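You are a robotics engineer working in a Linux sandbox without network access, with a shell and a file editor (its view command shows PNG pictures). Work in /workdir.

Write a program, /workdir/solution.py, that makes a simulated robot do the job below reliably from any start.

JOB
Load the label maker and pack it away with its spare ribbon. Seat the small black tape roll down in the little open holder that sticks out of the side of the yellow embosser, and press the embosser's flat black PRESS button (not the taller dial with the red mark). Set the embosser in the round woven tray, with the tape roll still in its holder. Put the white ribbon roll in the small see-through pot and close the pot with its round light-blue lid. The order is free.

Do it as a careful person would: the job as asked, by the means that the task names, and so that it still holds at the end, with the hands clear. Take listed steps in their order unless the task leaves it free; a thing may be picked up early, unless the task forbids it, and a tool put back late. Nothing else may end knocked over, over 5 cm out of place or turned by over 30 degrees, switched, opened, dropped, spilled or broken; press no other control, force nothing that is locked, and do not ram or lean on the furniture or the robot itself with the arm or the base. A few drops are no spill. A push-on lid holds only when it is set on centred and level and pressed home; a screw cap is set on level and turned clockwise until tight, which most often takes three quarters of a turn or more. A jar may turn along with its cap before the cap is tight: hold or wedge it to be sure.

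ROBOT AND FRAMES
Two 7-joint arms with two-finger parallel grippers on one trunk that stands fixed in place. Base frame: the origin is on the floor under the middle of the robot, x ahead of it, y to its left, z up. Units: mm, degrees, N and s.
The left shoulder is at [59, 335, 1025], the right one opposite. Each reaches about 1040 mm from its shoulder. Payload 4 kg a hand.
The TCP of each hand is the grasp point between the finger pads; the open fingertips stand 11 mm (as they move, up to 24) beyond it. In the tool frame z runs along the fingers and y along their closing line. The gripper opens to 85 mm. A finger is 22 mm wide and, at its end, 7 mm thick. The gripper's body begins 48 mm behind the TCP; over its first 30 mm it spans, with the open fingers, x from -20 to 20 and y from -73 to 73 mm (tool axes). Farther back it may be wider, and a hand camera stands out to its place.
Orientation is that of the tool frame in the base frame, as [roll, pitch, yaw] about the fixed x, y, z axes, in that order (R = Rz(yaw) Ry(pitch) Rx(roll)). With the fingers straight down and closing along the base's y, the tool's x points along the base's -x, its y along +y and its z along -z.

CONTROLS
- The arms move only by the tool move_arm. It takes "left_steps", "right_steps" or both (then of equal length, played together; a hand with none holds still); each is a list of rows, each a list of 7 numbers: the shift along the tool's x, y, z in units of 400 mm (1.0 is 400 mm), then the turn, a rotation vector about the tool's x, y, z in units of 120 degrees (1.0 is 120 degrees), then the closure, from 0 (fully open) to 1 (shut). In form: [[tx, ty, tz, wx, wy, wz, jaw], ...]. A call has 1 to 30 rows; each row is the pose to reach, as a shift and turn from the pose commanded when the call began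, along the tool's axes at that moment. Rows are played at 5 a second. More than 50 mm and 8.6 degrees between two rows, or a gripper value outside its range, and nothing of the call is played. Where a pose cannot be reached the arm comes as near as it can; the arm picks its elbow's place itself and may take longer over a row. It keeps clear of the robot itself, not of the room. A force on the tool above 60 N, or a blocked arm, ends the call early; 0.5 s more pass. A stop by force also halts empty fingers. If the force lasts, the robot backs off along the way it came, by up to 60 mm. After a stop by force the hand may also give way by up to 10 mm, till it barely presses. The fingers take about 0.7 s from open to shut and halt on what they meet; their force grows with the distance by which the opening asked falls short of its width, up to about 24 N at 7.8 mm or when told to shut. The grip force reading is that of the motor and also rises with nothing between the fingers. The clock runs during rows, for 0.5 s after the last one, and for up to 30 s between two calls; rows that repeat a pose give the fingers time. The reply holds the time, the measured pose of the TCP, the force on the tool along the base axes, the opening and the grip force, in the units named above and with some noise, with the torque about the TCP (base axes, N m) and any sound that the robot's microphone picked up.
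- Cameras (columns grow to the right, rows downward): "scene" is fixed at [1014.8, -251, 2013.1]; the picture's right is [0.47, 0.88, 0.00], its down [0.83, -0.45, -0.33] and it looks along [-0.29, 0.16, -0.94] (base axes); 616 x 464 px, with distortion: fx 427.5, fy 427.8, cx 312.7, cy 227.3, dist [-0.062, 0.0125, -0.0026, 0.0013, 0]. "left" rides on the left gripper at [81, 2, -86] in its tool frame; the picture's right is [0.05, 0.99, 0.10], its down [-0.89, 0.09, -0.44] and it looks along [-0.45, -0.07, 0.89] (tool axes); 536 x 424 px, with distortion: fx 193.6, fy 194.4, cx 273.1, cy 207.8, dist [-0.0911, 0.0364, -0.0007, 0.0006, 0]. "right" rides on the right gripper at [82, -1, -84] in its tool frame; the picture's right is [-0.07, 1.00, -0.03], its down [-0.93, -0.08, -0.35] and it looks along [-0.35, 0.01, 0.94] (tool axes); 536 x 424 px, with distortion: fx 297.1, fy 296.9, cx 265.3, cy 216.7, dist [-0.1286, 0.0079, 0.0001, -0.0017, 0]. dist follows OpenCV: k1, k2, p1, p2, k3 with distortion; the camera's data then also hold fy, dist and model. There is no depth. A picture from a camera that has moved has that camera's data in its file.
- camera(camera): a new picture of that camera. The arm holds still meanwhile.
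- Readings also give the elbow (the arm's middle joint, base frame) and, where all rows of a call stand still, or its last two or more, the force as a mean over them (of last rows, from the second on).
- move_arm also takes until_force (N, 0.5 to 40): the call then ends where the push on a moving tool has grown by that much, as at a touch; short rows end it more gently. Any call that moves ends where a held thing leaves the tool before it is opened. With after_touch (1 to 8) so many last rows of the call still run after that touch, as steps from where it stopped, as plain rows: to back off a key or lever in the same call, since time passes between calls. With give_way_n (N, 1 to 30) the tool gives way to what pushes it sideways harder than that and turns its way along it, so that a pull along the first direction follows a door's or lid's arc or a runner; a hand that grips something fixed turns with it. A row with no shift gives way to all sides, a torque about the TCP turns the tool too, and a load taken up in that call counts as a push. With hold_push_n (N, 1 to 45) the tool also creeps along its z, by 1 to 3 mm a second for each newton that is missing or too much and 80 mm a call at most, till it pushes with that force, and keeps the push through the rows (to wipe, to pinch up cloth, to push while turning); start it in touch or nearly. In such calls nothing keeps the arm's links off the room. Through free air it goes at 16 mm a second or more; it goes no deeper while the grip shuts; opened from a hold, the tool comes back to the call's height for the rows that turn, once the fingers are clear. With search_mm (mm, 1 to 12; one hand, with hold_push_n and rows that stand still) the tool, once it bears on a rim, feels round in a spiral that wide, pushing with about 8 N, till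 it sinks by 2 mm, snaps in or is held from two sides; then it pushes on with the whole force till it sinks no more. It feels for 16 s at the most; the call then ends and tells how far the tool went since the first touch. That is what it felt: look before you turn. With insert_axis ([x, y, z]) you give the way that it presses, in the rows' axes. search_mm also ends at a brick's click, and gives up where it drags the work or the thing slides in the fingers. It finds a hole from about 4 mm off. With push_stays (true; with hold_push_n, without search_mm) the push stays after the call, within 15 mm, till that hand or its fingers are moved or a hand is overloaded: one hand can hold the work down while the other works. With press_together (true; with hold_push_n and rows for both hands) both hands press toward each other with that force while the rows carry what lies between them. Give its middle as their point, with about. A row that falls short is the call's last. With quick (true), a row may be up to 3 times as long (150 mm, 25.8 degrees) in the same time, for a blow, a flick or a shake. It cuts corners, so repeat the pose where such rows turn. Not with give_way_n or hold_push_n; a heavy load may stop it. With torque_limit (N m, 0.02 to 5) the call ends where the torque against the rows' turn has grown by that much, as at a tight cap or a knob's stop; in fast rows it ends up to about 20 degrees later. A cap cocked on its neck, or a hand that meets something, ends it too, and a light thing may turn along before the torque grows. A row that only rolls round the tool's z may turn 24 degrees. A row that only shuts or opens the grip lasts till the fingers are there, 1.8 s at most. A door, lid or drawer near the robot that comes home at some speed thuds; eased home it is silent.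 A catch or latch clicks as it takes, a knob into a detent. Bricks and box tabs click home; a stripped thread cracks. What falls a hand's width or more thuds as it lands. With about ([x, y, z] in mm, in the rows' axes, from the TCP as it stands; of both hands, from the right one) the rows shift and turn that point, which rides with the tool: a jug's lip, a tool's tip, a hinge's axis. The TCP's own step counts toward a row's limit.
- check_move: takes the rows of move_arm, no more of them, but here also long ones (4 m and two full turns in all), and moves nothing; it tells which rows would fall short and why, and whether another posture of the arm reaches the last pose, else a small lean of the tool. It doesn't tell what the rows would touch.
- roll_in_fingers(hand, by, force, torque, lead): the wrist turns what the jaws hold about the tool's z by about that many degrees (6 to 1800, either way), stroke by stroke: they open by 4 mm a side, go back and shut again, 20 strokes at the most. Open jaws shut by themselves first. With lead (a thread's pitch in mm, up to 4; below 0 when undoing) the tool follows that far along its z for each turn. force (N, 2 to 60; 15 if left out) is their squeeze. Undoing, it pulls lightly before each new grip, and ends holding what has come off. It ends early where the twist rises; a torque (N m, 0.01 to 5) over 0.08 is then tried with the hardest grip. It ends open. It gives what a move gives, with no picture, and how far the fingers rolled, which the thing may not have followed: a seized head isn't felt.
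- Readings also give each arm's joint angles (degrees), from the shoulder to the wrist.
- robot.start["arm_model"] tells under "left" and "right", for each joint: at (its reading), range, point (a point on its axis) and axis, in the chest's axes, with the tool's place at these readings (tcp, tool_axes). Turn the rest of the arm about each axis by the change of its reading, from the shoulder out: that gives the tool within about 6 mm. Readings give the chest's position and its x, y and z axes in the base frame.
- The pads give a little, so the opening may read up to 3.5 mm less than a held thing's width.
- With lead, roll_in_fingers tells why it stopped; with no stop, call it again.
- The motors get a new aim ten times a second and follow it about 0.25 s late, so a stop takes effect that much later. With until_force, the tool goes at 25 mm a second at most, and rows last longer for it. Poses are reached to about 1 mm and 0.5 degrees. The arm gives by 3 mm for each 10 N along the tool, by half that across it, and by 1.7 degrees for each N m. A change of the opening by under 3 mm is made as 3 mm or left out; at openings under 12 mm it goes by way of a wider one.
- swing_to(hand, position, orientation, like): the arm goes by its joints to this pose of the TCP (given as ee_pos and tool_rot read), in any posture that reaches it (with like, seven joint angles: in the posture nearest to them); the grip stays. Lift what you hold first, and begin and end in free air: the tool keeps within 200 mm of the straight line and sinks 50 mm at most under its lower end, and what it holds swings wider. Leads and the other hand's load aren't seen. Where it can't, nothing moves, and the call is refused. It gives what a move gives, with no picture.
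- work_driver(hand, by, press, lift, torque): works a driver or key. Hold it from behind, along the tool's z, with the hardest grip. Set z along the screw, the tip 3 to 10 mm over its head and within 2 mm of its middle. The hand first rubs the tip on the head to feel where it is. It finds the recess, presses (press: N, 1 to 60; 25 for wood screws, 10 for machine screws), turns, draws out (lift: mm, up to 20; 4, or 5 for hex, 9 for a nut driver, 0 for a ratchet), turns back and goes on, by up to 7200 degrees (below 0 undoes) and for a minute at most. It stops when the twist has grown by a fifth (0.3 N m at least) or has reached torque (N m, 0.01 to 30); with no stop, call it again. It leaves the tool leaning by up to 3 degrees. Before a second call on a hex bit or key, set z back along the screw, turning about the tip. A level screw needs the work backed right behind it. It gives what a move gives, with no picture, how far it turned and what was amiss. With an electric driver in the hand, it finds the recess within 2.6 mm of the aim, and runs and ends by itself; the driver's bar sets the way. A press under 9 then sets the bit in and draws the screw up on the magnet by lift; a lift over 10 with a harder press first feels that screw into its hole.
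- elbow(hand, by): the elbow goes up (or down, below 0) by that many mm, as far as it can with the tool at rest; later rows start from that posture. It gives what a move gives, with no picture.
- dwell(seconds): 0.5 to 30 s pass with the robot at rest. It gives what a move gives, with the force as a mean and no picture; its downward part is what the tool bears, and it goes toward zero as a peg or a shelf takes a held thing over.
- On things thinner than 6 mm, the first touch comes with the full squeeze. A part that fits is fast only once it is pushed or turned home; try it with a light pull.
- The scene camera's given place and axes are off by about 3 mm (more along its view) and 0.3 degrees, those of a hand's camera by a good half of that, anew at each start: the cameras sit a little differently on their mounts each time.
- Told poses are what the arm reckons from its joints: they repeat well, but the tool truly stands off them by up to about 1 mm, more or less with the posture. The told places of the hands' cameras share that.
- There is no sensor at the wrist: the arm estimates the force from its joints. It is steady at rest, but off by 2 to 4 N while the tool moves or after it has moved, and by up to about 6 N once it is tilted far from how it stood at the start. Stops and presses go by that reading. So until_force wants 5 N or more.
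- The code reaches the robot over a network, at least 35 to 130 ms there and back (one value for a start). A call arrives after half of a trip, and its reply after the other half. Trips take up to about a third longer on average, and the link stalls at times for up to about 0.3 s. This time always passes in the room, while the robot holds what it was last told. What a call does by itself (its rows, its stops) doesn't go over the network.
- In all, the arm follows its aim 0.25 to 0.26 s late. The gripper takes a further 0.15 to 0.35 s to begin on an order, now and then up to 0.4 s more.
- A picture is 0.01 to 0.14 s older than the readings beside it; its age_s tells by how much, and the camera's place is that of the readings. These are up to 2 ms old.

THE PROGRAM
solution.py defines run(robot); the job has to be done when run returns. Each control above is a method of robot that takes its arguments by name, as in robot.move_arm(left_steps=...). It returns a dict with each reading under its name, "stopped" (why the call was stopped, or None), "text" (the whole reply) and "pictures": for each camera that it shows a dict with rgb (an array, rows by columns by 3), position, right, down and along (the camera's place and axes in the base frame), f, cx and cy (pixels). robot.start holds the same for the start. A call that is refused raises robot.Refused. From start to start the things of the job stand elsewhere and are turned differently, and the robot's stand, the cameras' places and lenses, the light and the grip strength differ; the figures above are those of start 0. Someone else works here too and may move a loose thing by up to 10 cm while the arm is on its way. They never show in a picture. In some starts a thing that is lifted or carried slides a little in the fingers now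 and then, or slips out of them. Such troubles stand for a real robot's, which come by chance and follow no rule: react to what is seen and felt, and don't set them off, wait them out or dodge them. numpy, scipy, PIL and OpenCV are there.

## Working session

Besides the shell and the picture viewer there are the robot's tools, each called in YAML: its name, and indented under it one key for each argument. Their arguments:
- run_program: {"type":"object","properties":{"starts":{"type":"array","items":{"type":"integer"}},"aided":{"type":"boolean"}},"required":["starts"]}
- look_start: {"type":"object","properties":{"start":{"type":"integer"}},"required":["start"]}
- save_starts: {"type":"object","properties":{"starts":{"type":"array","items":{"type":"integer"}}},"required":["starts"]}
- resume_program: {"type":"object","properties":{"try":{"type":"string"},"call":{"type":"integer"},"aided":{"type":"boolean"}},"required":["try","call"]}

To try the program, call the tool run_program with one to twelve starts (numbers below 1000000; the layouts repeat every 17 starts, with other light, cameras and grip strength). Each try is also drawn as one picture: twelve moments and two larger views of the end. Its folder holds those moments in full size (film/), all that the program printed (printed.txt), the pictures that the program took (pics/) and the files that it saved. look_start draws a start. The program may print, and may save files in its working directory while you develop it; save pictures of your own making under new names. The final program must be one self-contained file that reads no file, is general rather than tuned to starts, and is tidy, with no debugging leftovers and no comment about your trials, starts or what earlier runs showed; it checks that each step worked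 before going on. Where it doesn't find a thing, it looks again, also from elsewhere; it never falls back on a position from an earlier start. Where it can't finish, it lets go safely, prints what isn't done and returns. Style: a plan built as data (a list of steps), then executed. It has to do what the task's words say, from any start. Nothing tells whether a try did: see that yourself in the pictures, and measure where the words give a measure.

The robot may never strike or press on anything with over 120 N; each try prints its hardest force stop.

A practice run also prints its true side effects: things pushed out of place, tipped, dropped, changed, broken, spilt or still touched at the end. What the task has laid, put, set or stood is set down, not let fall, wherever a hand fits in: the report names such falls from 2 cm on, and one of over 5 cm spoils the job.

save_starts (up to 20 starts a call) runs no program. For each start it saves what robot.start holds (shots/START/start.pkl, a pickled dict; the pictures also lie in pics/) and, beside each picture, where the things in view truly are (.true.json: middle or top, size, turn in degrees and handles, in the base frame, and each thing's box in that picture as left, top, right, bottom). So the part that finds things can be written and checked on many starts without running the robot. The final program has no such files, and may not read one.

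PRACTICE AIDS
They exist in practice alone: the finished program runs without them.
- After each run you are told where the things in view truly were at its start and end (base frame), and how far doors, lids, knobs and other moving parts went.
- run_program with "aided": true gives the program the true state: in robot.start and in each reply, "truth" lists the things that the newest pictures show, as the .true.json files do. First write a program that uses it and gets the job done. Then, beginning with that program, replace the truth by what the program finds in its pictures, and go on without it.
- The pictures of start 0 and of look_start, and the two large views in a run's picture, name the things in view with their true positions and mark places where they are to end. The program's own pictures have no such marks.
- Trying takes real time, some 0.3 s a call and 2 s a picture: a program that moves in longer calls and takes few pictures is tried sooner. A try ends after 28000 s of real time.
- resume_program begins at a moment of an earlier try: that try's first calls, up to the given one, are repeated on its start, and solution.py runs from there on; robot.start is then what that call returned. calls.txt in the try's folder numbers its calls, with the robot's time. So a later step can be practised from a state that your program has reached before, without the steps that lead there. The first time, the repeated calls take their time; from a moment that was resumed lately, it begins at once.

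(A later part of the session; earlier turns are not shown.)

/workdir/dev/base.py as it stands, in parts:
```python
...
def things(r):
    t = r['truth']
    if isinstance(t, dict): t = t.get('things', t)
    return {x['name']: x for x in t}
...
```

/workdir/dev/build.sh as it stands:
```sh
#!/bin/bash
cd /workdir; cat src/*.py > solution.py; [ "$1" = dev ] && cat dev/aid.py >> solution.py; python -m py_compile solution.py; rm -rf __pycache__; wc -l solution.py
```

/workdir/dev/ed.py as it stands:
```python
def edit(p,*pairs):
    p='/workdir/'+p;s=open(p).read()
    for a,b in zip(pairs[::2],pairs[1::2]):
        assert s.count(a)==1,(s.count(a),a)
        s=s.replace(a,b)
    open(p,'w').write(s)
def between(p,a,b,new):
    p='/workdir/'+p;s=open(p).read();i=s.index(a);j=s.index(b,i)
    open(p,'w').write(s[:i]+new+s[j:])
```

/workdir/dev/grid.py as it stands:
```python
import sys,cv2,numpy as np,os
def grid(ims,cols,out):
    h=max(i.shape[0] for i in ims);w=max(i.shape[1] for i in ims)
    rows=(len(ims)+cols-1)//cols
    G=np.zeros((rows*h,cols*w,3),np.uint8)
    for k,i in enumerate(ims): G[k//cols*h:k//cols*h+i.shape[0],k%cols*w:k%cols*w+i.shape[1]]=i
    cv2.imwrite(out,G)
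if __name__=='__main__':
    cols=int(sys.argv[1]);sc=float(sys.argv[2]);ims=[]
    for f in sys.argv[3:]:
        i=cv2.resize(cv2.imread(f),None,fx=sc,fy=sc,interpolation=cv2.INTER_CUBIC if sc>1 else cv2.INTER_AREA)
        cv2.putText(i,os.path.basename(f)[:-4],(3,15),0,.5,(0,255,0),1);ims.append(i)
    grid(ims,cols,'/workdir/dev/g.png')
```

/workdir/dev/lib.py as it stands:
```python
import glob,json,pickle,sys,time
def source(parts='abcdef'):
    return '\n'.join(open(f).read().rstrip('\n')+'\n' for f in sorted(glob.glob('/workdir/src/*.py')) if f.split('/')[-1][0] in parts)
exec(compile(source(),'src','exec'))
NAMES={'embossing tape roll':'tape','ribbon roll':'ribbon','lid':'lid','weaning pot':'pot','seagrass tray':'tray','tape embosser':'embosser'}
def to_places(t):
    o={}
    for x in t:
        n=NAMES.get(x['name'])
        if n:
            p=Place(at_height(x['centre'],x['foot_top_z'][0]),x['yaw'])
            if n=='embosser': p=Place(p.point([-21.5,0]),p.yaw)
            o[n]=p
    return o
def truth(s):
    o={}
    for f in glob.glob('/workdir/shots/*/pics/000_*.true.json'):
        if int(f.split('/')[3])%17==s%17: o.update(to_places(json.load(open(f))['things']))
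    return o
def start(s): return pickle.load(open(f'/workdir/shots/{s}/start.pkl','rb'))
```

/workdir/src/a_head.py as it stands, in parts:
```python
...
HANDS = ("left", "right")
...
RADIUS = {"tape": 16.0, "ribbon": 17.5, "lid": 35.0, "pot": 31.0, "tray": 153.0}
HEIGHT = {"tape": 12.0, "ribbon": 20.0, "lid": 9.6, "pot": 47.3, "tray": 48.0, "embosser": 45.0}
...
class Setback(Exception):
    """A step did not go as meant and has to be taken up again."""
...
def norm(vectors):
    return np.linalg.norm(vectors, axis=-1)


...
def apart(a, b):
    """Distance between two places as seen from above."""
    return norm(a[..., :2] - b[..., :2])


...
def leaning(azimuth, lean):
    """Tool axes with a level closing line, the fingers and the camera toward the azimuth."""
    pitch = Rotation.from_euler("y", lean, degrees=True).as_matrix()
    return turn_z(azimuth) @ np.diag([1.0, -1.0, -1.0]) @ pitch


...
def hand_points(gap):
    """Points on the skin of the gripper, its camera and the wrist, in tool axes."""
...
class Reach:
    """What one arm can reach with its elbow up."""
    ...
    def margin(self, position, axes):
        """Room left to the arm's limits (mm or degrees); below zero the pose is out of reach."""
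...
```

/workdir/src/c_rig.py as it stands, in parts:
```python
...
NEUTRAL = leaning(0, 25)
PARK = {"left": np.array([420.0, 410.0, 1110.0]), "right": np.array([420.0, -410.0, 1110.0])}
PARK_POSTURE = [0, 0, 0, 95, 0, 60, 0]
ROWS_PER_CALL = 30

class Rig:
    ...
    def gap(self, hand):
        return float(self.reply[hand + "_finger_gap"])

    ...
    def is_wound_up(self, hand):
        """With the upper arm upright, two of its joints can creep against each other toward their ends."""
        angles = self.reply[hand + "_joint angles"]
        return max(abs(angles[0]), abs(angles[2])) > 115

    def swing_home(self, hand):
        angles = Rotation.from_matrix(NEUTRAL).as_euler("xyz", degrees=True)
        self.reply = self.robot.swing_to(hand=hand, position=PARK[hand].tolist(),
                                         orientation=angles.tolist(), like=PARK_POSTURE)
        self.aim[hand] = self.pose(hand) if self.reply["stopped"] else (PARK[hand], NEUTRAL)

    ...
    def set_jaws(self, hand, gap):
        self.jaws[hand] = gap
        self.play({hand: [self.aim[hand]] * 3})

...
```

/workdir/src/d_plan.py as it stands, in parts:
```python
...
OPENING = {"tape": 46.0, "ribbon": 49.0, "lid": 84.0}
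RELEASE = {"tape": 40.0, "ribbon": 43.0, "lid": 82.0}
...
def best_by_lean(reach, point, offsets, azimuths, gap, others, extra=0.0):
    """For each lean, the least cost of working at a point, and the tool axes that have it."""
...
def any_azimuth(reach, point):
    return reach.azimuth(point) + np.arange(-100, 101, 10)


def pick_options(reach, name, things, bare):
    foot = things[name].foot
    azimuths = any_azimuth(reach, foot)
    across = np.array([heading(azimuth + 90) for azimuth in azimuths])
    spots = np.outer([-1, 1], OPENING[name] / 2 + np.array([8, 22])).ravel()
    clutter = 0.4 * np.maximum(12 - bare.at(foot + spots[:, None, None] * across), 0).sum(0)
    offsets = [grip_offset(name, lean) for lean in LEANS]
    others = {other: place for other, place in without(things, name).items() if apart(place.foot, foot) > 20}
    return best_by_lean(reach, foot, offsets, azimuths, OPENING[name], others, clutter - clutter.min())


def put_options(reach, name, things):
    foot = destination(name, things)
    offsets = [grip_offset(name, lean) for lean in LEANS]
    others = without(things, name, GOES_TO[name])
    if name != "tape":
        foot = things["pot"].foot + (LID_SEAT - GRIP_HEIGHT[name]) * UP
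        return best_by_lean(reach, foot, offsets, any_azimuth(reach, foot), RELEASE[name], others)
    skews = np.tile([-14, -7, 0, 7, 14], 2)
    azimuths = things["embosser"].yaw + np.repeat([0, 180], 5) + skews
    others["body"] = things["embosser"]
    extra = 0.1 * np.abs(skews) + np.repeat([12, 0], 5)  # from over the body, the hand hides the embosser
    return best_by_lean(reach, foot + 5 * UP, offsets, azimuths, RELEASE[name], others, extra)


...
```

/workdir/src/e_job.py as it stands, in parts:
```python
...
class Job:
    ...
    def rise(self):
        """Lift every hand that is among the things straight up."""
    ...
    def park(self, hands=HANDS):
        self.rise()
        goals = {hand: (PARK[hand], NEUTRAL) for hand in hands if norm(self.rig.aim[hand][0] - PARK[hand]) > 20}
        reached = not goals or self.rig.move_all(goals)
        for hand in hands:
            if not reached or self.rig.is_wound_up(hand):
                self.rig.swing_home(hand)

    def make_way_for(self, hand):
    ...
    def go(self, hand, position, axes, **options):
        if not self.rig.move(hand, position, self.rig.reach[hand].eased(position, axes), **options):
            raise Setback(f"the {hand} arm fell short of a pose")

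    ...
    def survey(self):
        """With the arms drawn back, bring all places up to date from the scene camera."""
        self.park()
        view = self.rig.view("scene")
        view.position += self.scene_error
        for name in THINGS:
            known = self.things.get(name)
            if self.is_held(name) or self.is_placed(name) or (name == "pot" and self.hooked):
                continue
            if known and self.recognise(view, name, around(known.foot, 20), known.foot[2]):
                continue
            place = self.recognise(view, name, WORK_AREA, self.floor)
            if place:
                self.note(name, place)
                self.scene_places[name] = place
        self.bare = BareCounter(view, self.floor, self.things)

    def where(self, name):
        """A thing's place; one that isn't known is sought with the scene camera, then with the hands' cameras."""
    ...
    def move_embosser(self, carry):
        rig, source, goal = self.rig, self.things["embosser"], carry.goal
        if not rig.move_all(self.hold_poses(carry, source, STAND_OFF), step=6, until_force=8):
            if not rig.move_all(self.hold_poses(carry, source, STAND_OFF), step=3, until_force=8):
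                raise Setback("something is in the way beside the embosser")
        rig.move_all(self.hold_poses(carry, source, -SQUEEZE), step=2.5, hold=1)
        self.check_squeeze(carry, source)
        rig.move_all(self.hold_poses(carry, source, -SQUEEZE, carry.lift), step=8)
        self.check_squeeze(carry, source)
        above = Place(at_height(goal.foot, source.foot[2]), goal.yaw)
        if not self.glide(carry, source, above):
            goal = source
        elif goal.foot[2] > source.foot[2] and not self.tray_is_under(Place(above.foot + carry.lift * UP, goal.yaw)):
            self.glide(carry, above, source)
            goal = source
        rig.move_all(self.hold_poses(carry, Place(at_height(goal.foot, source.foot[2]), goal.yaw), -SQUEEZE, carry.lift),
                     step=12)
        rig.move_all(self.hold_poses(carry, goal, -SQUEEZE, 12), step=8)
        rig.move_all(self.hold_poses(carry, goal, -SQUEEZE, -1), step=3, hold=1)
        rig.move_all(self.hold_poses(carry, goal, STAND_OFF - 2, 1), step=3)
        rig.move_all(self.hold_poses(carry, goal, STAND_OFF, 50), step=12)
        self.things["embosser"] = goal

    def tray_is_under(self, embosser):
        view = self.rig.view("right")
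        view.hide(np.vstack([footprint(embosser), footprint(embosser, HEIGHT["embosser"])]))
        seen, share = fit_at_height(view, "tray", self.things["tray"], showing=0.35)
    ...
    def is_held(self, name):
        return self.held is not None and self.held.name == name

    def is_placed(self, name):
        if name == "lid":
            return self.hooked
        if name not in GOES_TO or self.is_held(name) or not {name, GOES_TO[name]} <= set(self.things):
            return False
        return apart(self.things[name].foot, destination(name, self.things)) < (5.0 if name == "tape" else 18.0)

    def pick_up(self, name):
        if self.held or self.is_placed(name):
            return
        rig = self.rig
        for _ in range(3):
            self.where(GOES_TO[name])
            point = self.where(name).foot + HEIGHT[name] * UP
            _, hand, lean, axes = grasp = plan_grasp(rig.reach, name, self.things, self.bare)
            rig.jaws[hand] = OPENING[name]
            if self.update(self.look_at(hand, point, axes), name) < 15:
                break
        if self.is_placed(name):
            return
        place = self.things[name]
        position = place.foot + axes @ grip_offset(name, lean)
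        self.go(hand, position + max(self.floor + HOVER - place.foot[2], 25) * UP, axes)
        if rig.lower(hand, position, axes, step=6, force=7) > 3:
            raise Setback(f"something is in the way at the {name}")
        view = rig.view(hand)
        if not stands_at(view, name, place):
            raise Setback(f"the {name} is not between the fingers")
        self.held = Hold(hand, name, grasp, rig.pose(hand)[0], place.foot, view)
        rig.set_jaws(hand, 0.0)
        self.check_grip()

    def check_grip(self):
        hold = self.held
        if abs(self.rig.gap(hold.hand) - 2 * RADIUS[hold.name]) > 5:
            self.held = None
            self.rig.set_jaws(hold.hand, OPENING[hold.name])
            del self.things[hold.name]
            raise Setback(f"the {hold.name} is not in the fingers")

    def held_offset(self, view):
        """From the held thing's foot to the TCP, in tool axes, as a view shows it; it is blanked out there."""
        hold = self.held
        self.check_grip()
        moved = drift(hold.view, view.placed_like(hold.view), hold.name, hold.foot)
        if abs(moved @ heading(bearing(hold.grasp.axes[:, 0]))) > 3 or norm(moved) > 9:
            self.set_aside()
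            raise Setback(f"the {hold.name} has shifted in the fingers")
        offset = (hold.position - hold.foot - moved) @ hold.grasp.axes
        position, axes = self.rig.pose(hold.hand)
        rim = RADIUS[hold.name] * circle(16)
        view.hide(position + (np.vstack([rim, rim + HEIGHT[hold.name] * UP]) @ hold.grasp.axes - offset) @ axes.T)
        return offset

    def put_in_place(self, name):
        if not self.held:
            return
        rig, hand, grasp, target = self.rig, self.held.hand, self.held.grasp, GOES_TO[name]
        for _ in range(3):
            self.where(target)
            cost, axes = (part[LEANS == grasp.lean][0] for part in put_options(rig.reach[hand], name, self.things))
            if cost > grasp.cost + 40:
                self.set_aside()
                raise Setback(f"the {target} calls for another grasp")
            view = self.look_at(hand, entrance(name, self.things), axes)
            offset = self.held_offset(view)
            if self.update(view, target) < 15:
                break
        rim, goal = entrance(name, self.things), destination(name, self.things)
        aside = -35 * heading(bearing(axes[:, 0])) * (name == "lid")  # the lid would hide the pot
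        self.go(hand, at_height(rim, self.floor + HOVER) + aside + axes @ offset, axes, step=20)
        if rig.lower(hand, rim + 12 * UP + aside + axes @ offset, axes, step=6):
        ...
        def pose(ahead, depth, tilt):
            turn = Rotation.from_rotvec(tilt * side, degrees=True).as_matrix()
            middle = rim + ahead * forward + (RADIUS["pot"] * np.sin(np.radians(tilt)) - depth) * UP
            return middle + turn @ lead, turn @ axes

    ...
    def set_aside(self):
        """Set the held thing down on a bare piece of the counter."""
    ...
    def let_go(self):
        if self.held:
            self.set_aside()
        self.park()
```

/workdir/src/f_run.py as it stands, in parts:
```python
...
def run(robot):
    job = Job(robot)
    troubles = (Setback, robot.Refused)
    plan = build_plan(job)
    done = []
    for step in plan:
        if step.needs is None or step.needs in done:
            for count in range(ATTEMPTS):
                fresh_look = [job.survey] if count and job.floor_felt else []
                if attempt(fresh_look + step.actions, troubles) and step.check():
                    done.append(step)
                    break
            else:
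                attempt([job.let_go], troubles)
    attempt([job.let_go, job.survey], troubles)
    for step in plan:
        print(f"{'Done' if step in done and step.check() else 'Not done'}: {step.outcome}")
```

View /workdir/dev/g.png

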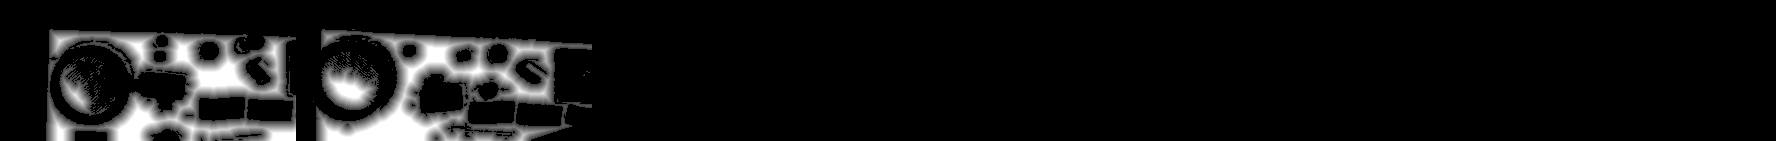

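```bash
cd /workdir/dev; python - <<'E'
import glob,cv2
from grid import grid
ims=[cv2.imread([f for f in sorted(glob.glob(f'/workdir/runs/{r}/pics/*_scene.png'))][1]) for r in ('019_start12','019_start1','013_start3','019_start2','019_start6','019_start10')]
grid(ims,3,'g.png')
E
```

```text
(no output)
```

View /workdir/dev/g.png

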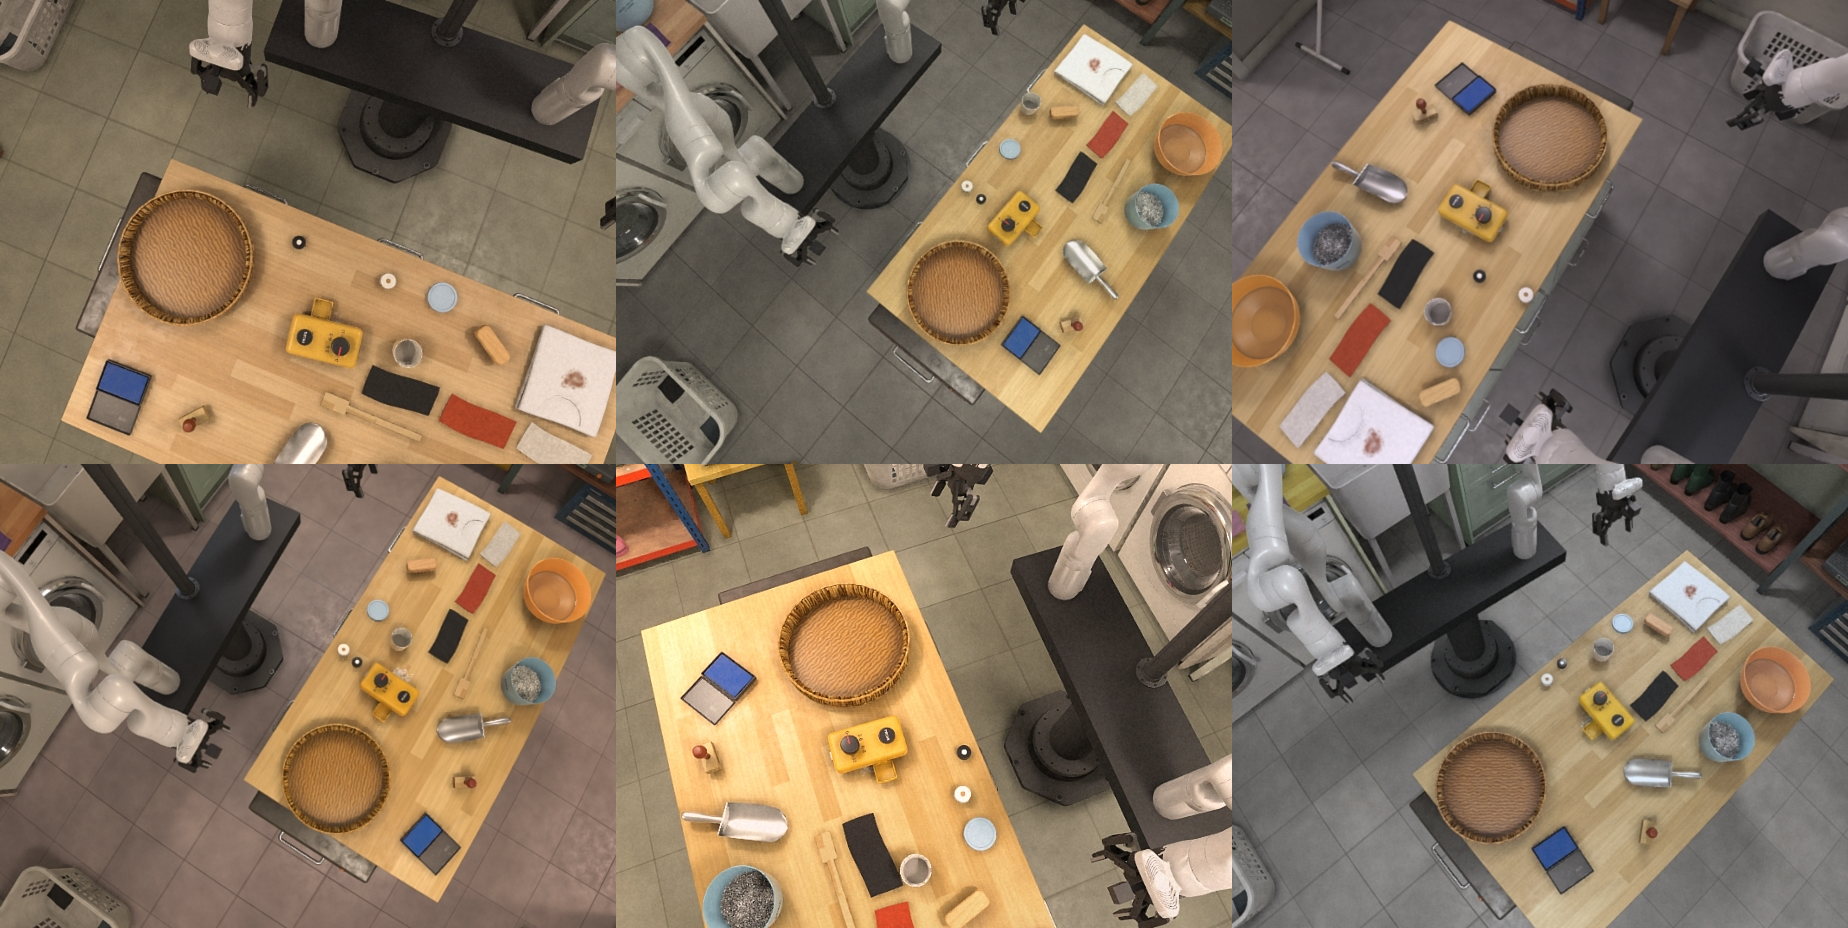

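```bash
cd /workdir/dev; cat > t12.py <<'E'
from lib import *
np.set_printoptions(suppress=True,precision=0,linewidth=200)
TR=[truth(s) for s in range(17)]
C=[np.array(start(s)['pictures']['scene']['position']) for s in range(80)]
R={h:Reach(start(0),h) for h in HANDS}
for P,az,lean in (((420,410,1110),0,25),((420,410,1110),0,0),((420,480,1080),0,0),((420,520,1080),0,5),((400,560,1080),0,5),((400,560,1080),25,5),((380,600,1080),0,10),((400,600,1080),0,15),((420,640,1080),0,25),((390,520,1080),0,0),((380,560,1090),0,0)):
    res=[]
    for h,sg in zip(HANDS,(1,-1)):
        p=np.array(P,float)*[1,sg,1];A=leaning(az*sg,lean);r=R[h]
        w=p-r.tool*A[:,2]-r.shoulder;sp=norm(w)
        j2=90-np.degrees(np.arcsin(w[2]/sp))-np.degrees(np.arccos((r.upper**2+sp**2-r.fore**2)/(2*r.upper*sp)))
        pts=p+np.vstack([hand_points(85),[[55,0,-350]]])@A.T
        for s in range(80):
            T=TR[s%17];c=C[s];m=999
            for n,pl in T.items():
                z=pl.foot[2]+HEIGHT[n];q=c+(pts-c)*((z-c[2])/(pts-c)[:,2:])
                m=min(m,apart(q,pl.foot).min()-RADIUS.get(n,95))
            res.append(m)
    print(P,az,lean,f'j2 {j2:.0f} margin {r.margin(p,A):.0f}',np.sort(res[:80])[:5],np.sort(res[80:])[:5])
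E
python t12.py
```

```text
(420, 410, 1110) 0 25 j2 -9 margin 91 [120. 149. 151. 168. 181.] [106. 122. 151. 154. 154.]
(420, 410, 1110) 0 0 j2 8 margin 54 [ 49.  85.  86. 116. 131.] [35. 51. 81. 81. 83.]
(420, 480, 1080) 0 0 j2 11 margin 64 [ 81. 144. 150. 165. 170.] [49. 87. 91. 96. 99.]
(420, 520, 1080) 0 5 j2 10 margin 73 [131. 193. 202. 213. 217.] [ 86. 117. 127. 135. 135.]
(400, 560, 1080) 0 5 j2 11 margin 72 [190. 250. 259. 264. 268.] [136. 162. 173. 177. 182.]
(400, 560, 1080) 25 5 j2 10 margin 74 [196. 230. 240. 246. 261.] [151. 180. 182. 185. 191.]
(380, 600, 1080) 0 10 j2 10 margin 80 [257. 301. 313. 316. 330.] [198. 220. 233. 233. 240.]
(400, 600, 1080) 0 15 j2 9 margin 89 [250. 283. 296. 298. 311.] [190. 211. 216. 220. 223.]
(420, 640, 1080) 0 25 j2 11 margin 88 [268. 300. 317. 318. 325.] [202. 218. 220. 224. 225.]
(390, 520, 1080) 0 0 j2 10 margin 64 [147. 207. 215. 229. 235.] [105. 138. 146. 155. 156.]
(380, 560, 1090) 0 0 j2 11 margin 60 [199. 260. 269. 281. 286.] [147. 174. 188. 190. 197.]
```

```bash
cd /workdir/dev; python - <<'E'
from ed import *
edit('src/c_rig.py',
'''PARK = {"left": np.array([420.0, 410.0, 1110.0]), "right": np.array([420.0, -410.0, 1110.0])}
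PARK_POSTURE = [0, 0, 0, 95, 0, 60, 0]
''','''PARK = {"left": np.array([420.0, 520.0, 1080.0]), "right": np.array([420.0, -520.0, 1080.0])}
PARK_AXES, PARK_POSTURE = leaning(0, 5), [0, 15, 0, 90, 0, 75, 0]
''',
'''        return max(abs(angles[0]), abs(angles[2])) > 115
''','''        return angles[1] < -8 or max(abs(angles[0]), abs(angles[2])) > 105
''',
'''Rotation.from_matrix(NEUTRAL).as_euler''','''Rotation.from_matrix(PARK_AXES).as_euler''',
'''else (PARK[hand], NEUTRAL)''','''else (PARK[hand], PARK_AXES)''')
edit('src/e_job.py',
'''(PARK[hand], NEUTRAL) for hand''','''(PARK[hand], PARK_AXES) for hand''',
'''            raise Setback(f"the {hand} arm fell short of a pose")''',
'''            raise Setback(self.rig.reply["stopped"] or f"the {hand} arm fell short of a pose")''',
'''        self.things["embosser"] = goal

''','''        self.things["embosser"] = goal
        if goal is source:
            raise Setback("the embosser had to be set back")

''',
'''        if self.held or self.is_placed(name):
            return
        rig = self.rig
''','''        if self.is_placed(name):
            return
        rig = self.rig
''',
'''    def check_grip(self):
        hold = self.held
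        if abs(self.rig.gap(hold.hand) - 2 * RADIUS[hold.name]) > 5:
            self.held = None
            self.rig.set_jaws(hold.hand, OPENING[hold.name])
            del self.things[hold.name]
            raise Setback(f"the {hold.name} is not in the fingers")
''','''    def still_holds(self):
        """Whether the jaws stand at the held thing's width; if not, its place is no longer known."""
        hold = self.held
        if hold and abs(self.rig.gap(hold.hand) - 2 * RADIUS[hold.name]) > 5:
            self.held = None
            self.things.pop(hold.name, None)
            self.rig.set_jaws(hold.hand, OPENING[hold.name])
        return self.held is not None

    def check_grip(self):
        name = self.held.name
        if not self.still_holds():
            raise Setback(f"the {name} is not in the fingers")
''',
'''            self.where(target)
            cost, axes =''','''            cost, axes =''',
'''            if cost > grasp.cost + 40:
                self.set_aside()
''','''            if cost > grasp.cost + 40:
''',
'''            self.set_aside()
            raise Setback(f"the {hold.name} has shifted''','''            raise Setback(f"the {hold.name} has shifted''',
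'''        if self.held:
            self.set_aside()
        self.park()
''','''        self.rise()
        if self.held:
            self.rig.set_jaws(self.held.hand, 0.0)
        if self.still_holds():
            self.set_aside()
        self.park()
''',
'''            if self.is_held(name) or self.is_placed(name) or (name''','''            if self.is_placed(name) or (name''')
edit('src/f_run.py','''[job.survey] if count and job.floor_felt else []''','''[job.let_go, job.survey] if count else []''')
edit('src/d_plan.py','''        return best_by_lean(reach, foot, offsets, any_azimuth(reach, foot), RELEASE[name], others)
''','''        azimuths = any_azimuth(reach, foot)
        front = min(place.foot[0] for place in things.values())
        overhang = np.maximum(front - foot[0] + 80 * np.cos(np.radians(azimuths)), 0)  # on the way in
        return best_by_lean(reach, foot, offsets, azimuths, RELEASE[name], others, 0.08 * overhang)
''')
E
grep -n "is_held" ../src/*.py; python t3.py 2>&1 | grep "^  " | cut -c1-220; ./build.sh dev
```

```text
../src/e_job.py:329:    def is_held(self, name):
../src/e_job.py:335:        if name not in GOES_TO or self.is_held(name) or not {name, GOES_TO[name]} <= set(self.things):
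     tape: right lean 3 cost 18 (put 17) az 2>76; ribbon: left lean 18 cost 3 (put 2) az -55>-5; lid: left lean 18 cost 3 (put 2) az -48>-5; 
     tape: right lean 15 cost 22 (put 19) az 38>10; ribbon: left lean 3 cost 4 (put 4) az -32>-89; lid: left lean 3 cost 6 (put 4) az -64>91; 
     tape: right lean 3 cost 6 (put 5) az 20>80; ribbon: left lean 6 cost 1 (put 0) az -33>-19; lid: left lean 6 cost 2 (put 0) az 34>-19; 
     tape: right lean 33 cost 10 (put 7) az 31>80; ribbon: left lean 3 cost 1 (put 0) az 6>3; lid: left lean 3 cost 2 (put 0) az -41>3; 
     tape: right lean 3 cost 10 (put 10) az 1>90; ribbon: left lean 9 cost 1 (put 0) az -38>-19; lid: left lean 9 cost 1 (put 0) az -16>-19; 
     tape: right lean 21 cost 12 (put 10) az 42>-80; ribbon: left lean 6 cost 1 (put 0) az -31>-8; lid: left lean 6 cost 0 (put 0) az 5>-8; 
     tape: right lean 3 cost 7 (put 5) az 0>-70; ribbon: left lean 3 cost 2 (put 0) az -58>-5; lid: left lean 3 cost 0 (put 0) az -19>-5; 
     tape: right lean 9 cost 8 (put 5) az 23>-80; ribbon: left lean 3 cost 3 (put 2) az -9>-63; lid: left lean 3 cost 3 (put 2) az -20>-63; 
     tape: right lean 6 cost 20 (put 18) az -20>-20; ribbon: left lean 12 cost 6 (put 0) az -45>-10; lid: left lean 3 cost 0 (put 0) az -21>-10; 
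     tape: right lean 6 cost 7 (put 5) az 1>80; ribbon: left lean 18 cost 1 (put 0) az -14>-15; lid: left lean 18 cost 0 (put 0) az -10>-15; 
     tape: right lean 6 cost 12 (put 12) az 39>56; ribbon: left lean 3 cost 2 (put 2) az -29>-61; lid: left lean 3 cost 2 (put 2) az 2>-61; 
     tape: right lean 24 cost 17 (put 16) az 34>73; ribbon: left lean 15 cost 2 (put 0) az -51>-17; lid: left lean 15 cost 0 (put 0) az -15>-17; 
     tape: right lean 3 cost 13 (put 10) az -7>53; ribbon: left lean 21 cost 2 (put 0) az -77>-16; lid: left lean 21 cost 0 (put 0) az -16>-16; 
     tape: right lean 3 cost 7 (put 5) az -16>-60; ribbon: left lean 6 cost 2 (put 2) az -39>1; lid: left lean 6 cost 2 (put 1) az -38>1; 
     tape: right lean 12 cost 9 (put 7) az 26>-80; ribbon: left lean 6 cost 1 (put 0) az -59>-7; lid: left lean 3 cost 0 (put 0) az -3>-7; 
     tape: right lean 27 cost 16 (put 12) az 45>73; ribbon: left lean 6 cost 5 (put 2) az -36>-67; lid: left lean 3 cost 2 (put 2) az -25>-67; 
     tape: right lean 3 cost 7 (put 5) az 23>80; ribbon: left lean 3 cost 5 (put 3) az -28>-87; lid: left lean 3 cost 6 (put 3) az 63>-87; 
1502 solution.py
```

```bash
cd /workdir/dev; python - <<'E'
from ed import *
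edit('src/e_job.py',
'''    def is_held(self, name):
        return self.held is not None and self.held.name == name

''','',
''' or self.is_held(name) or not''',''' or not''',
'''        """Whether the jaws stand at the held thing's width; if not, its place is no longer known."""
''','''        """Whether the jaws stand at the held thing's width; if not, they are opened."""
''',
'''            self.things.pop(hold.name, None)
            self.rig.set_jaws''','''            self.rig.set_jaws''',
'''        self.things.pop(hold.name, None)
''','',
'''rig.pose(hand)[0], place.foot, view)''','''rig.pose(hand)[0], self.things.pop(name).foot, view)''')
E
./build.sh dev
```

```text
1497 solution.py
```

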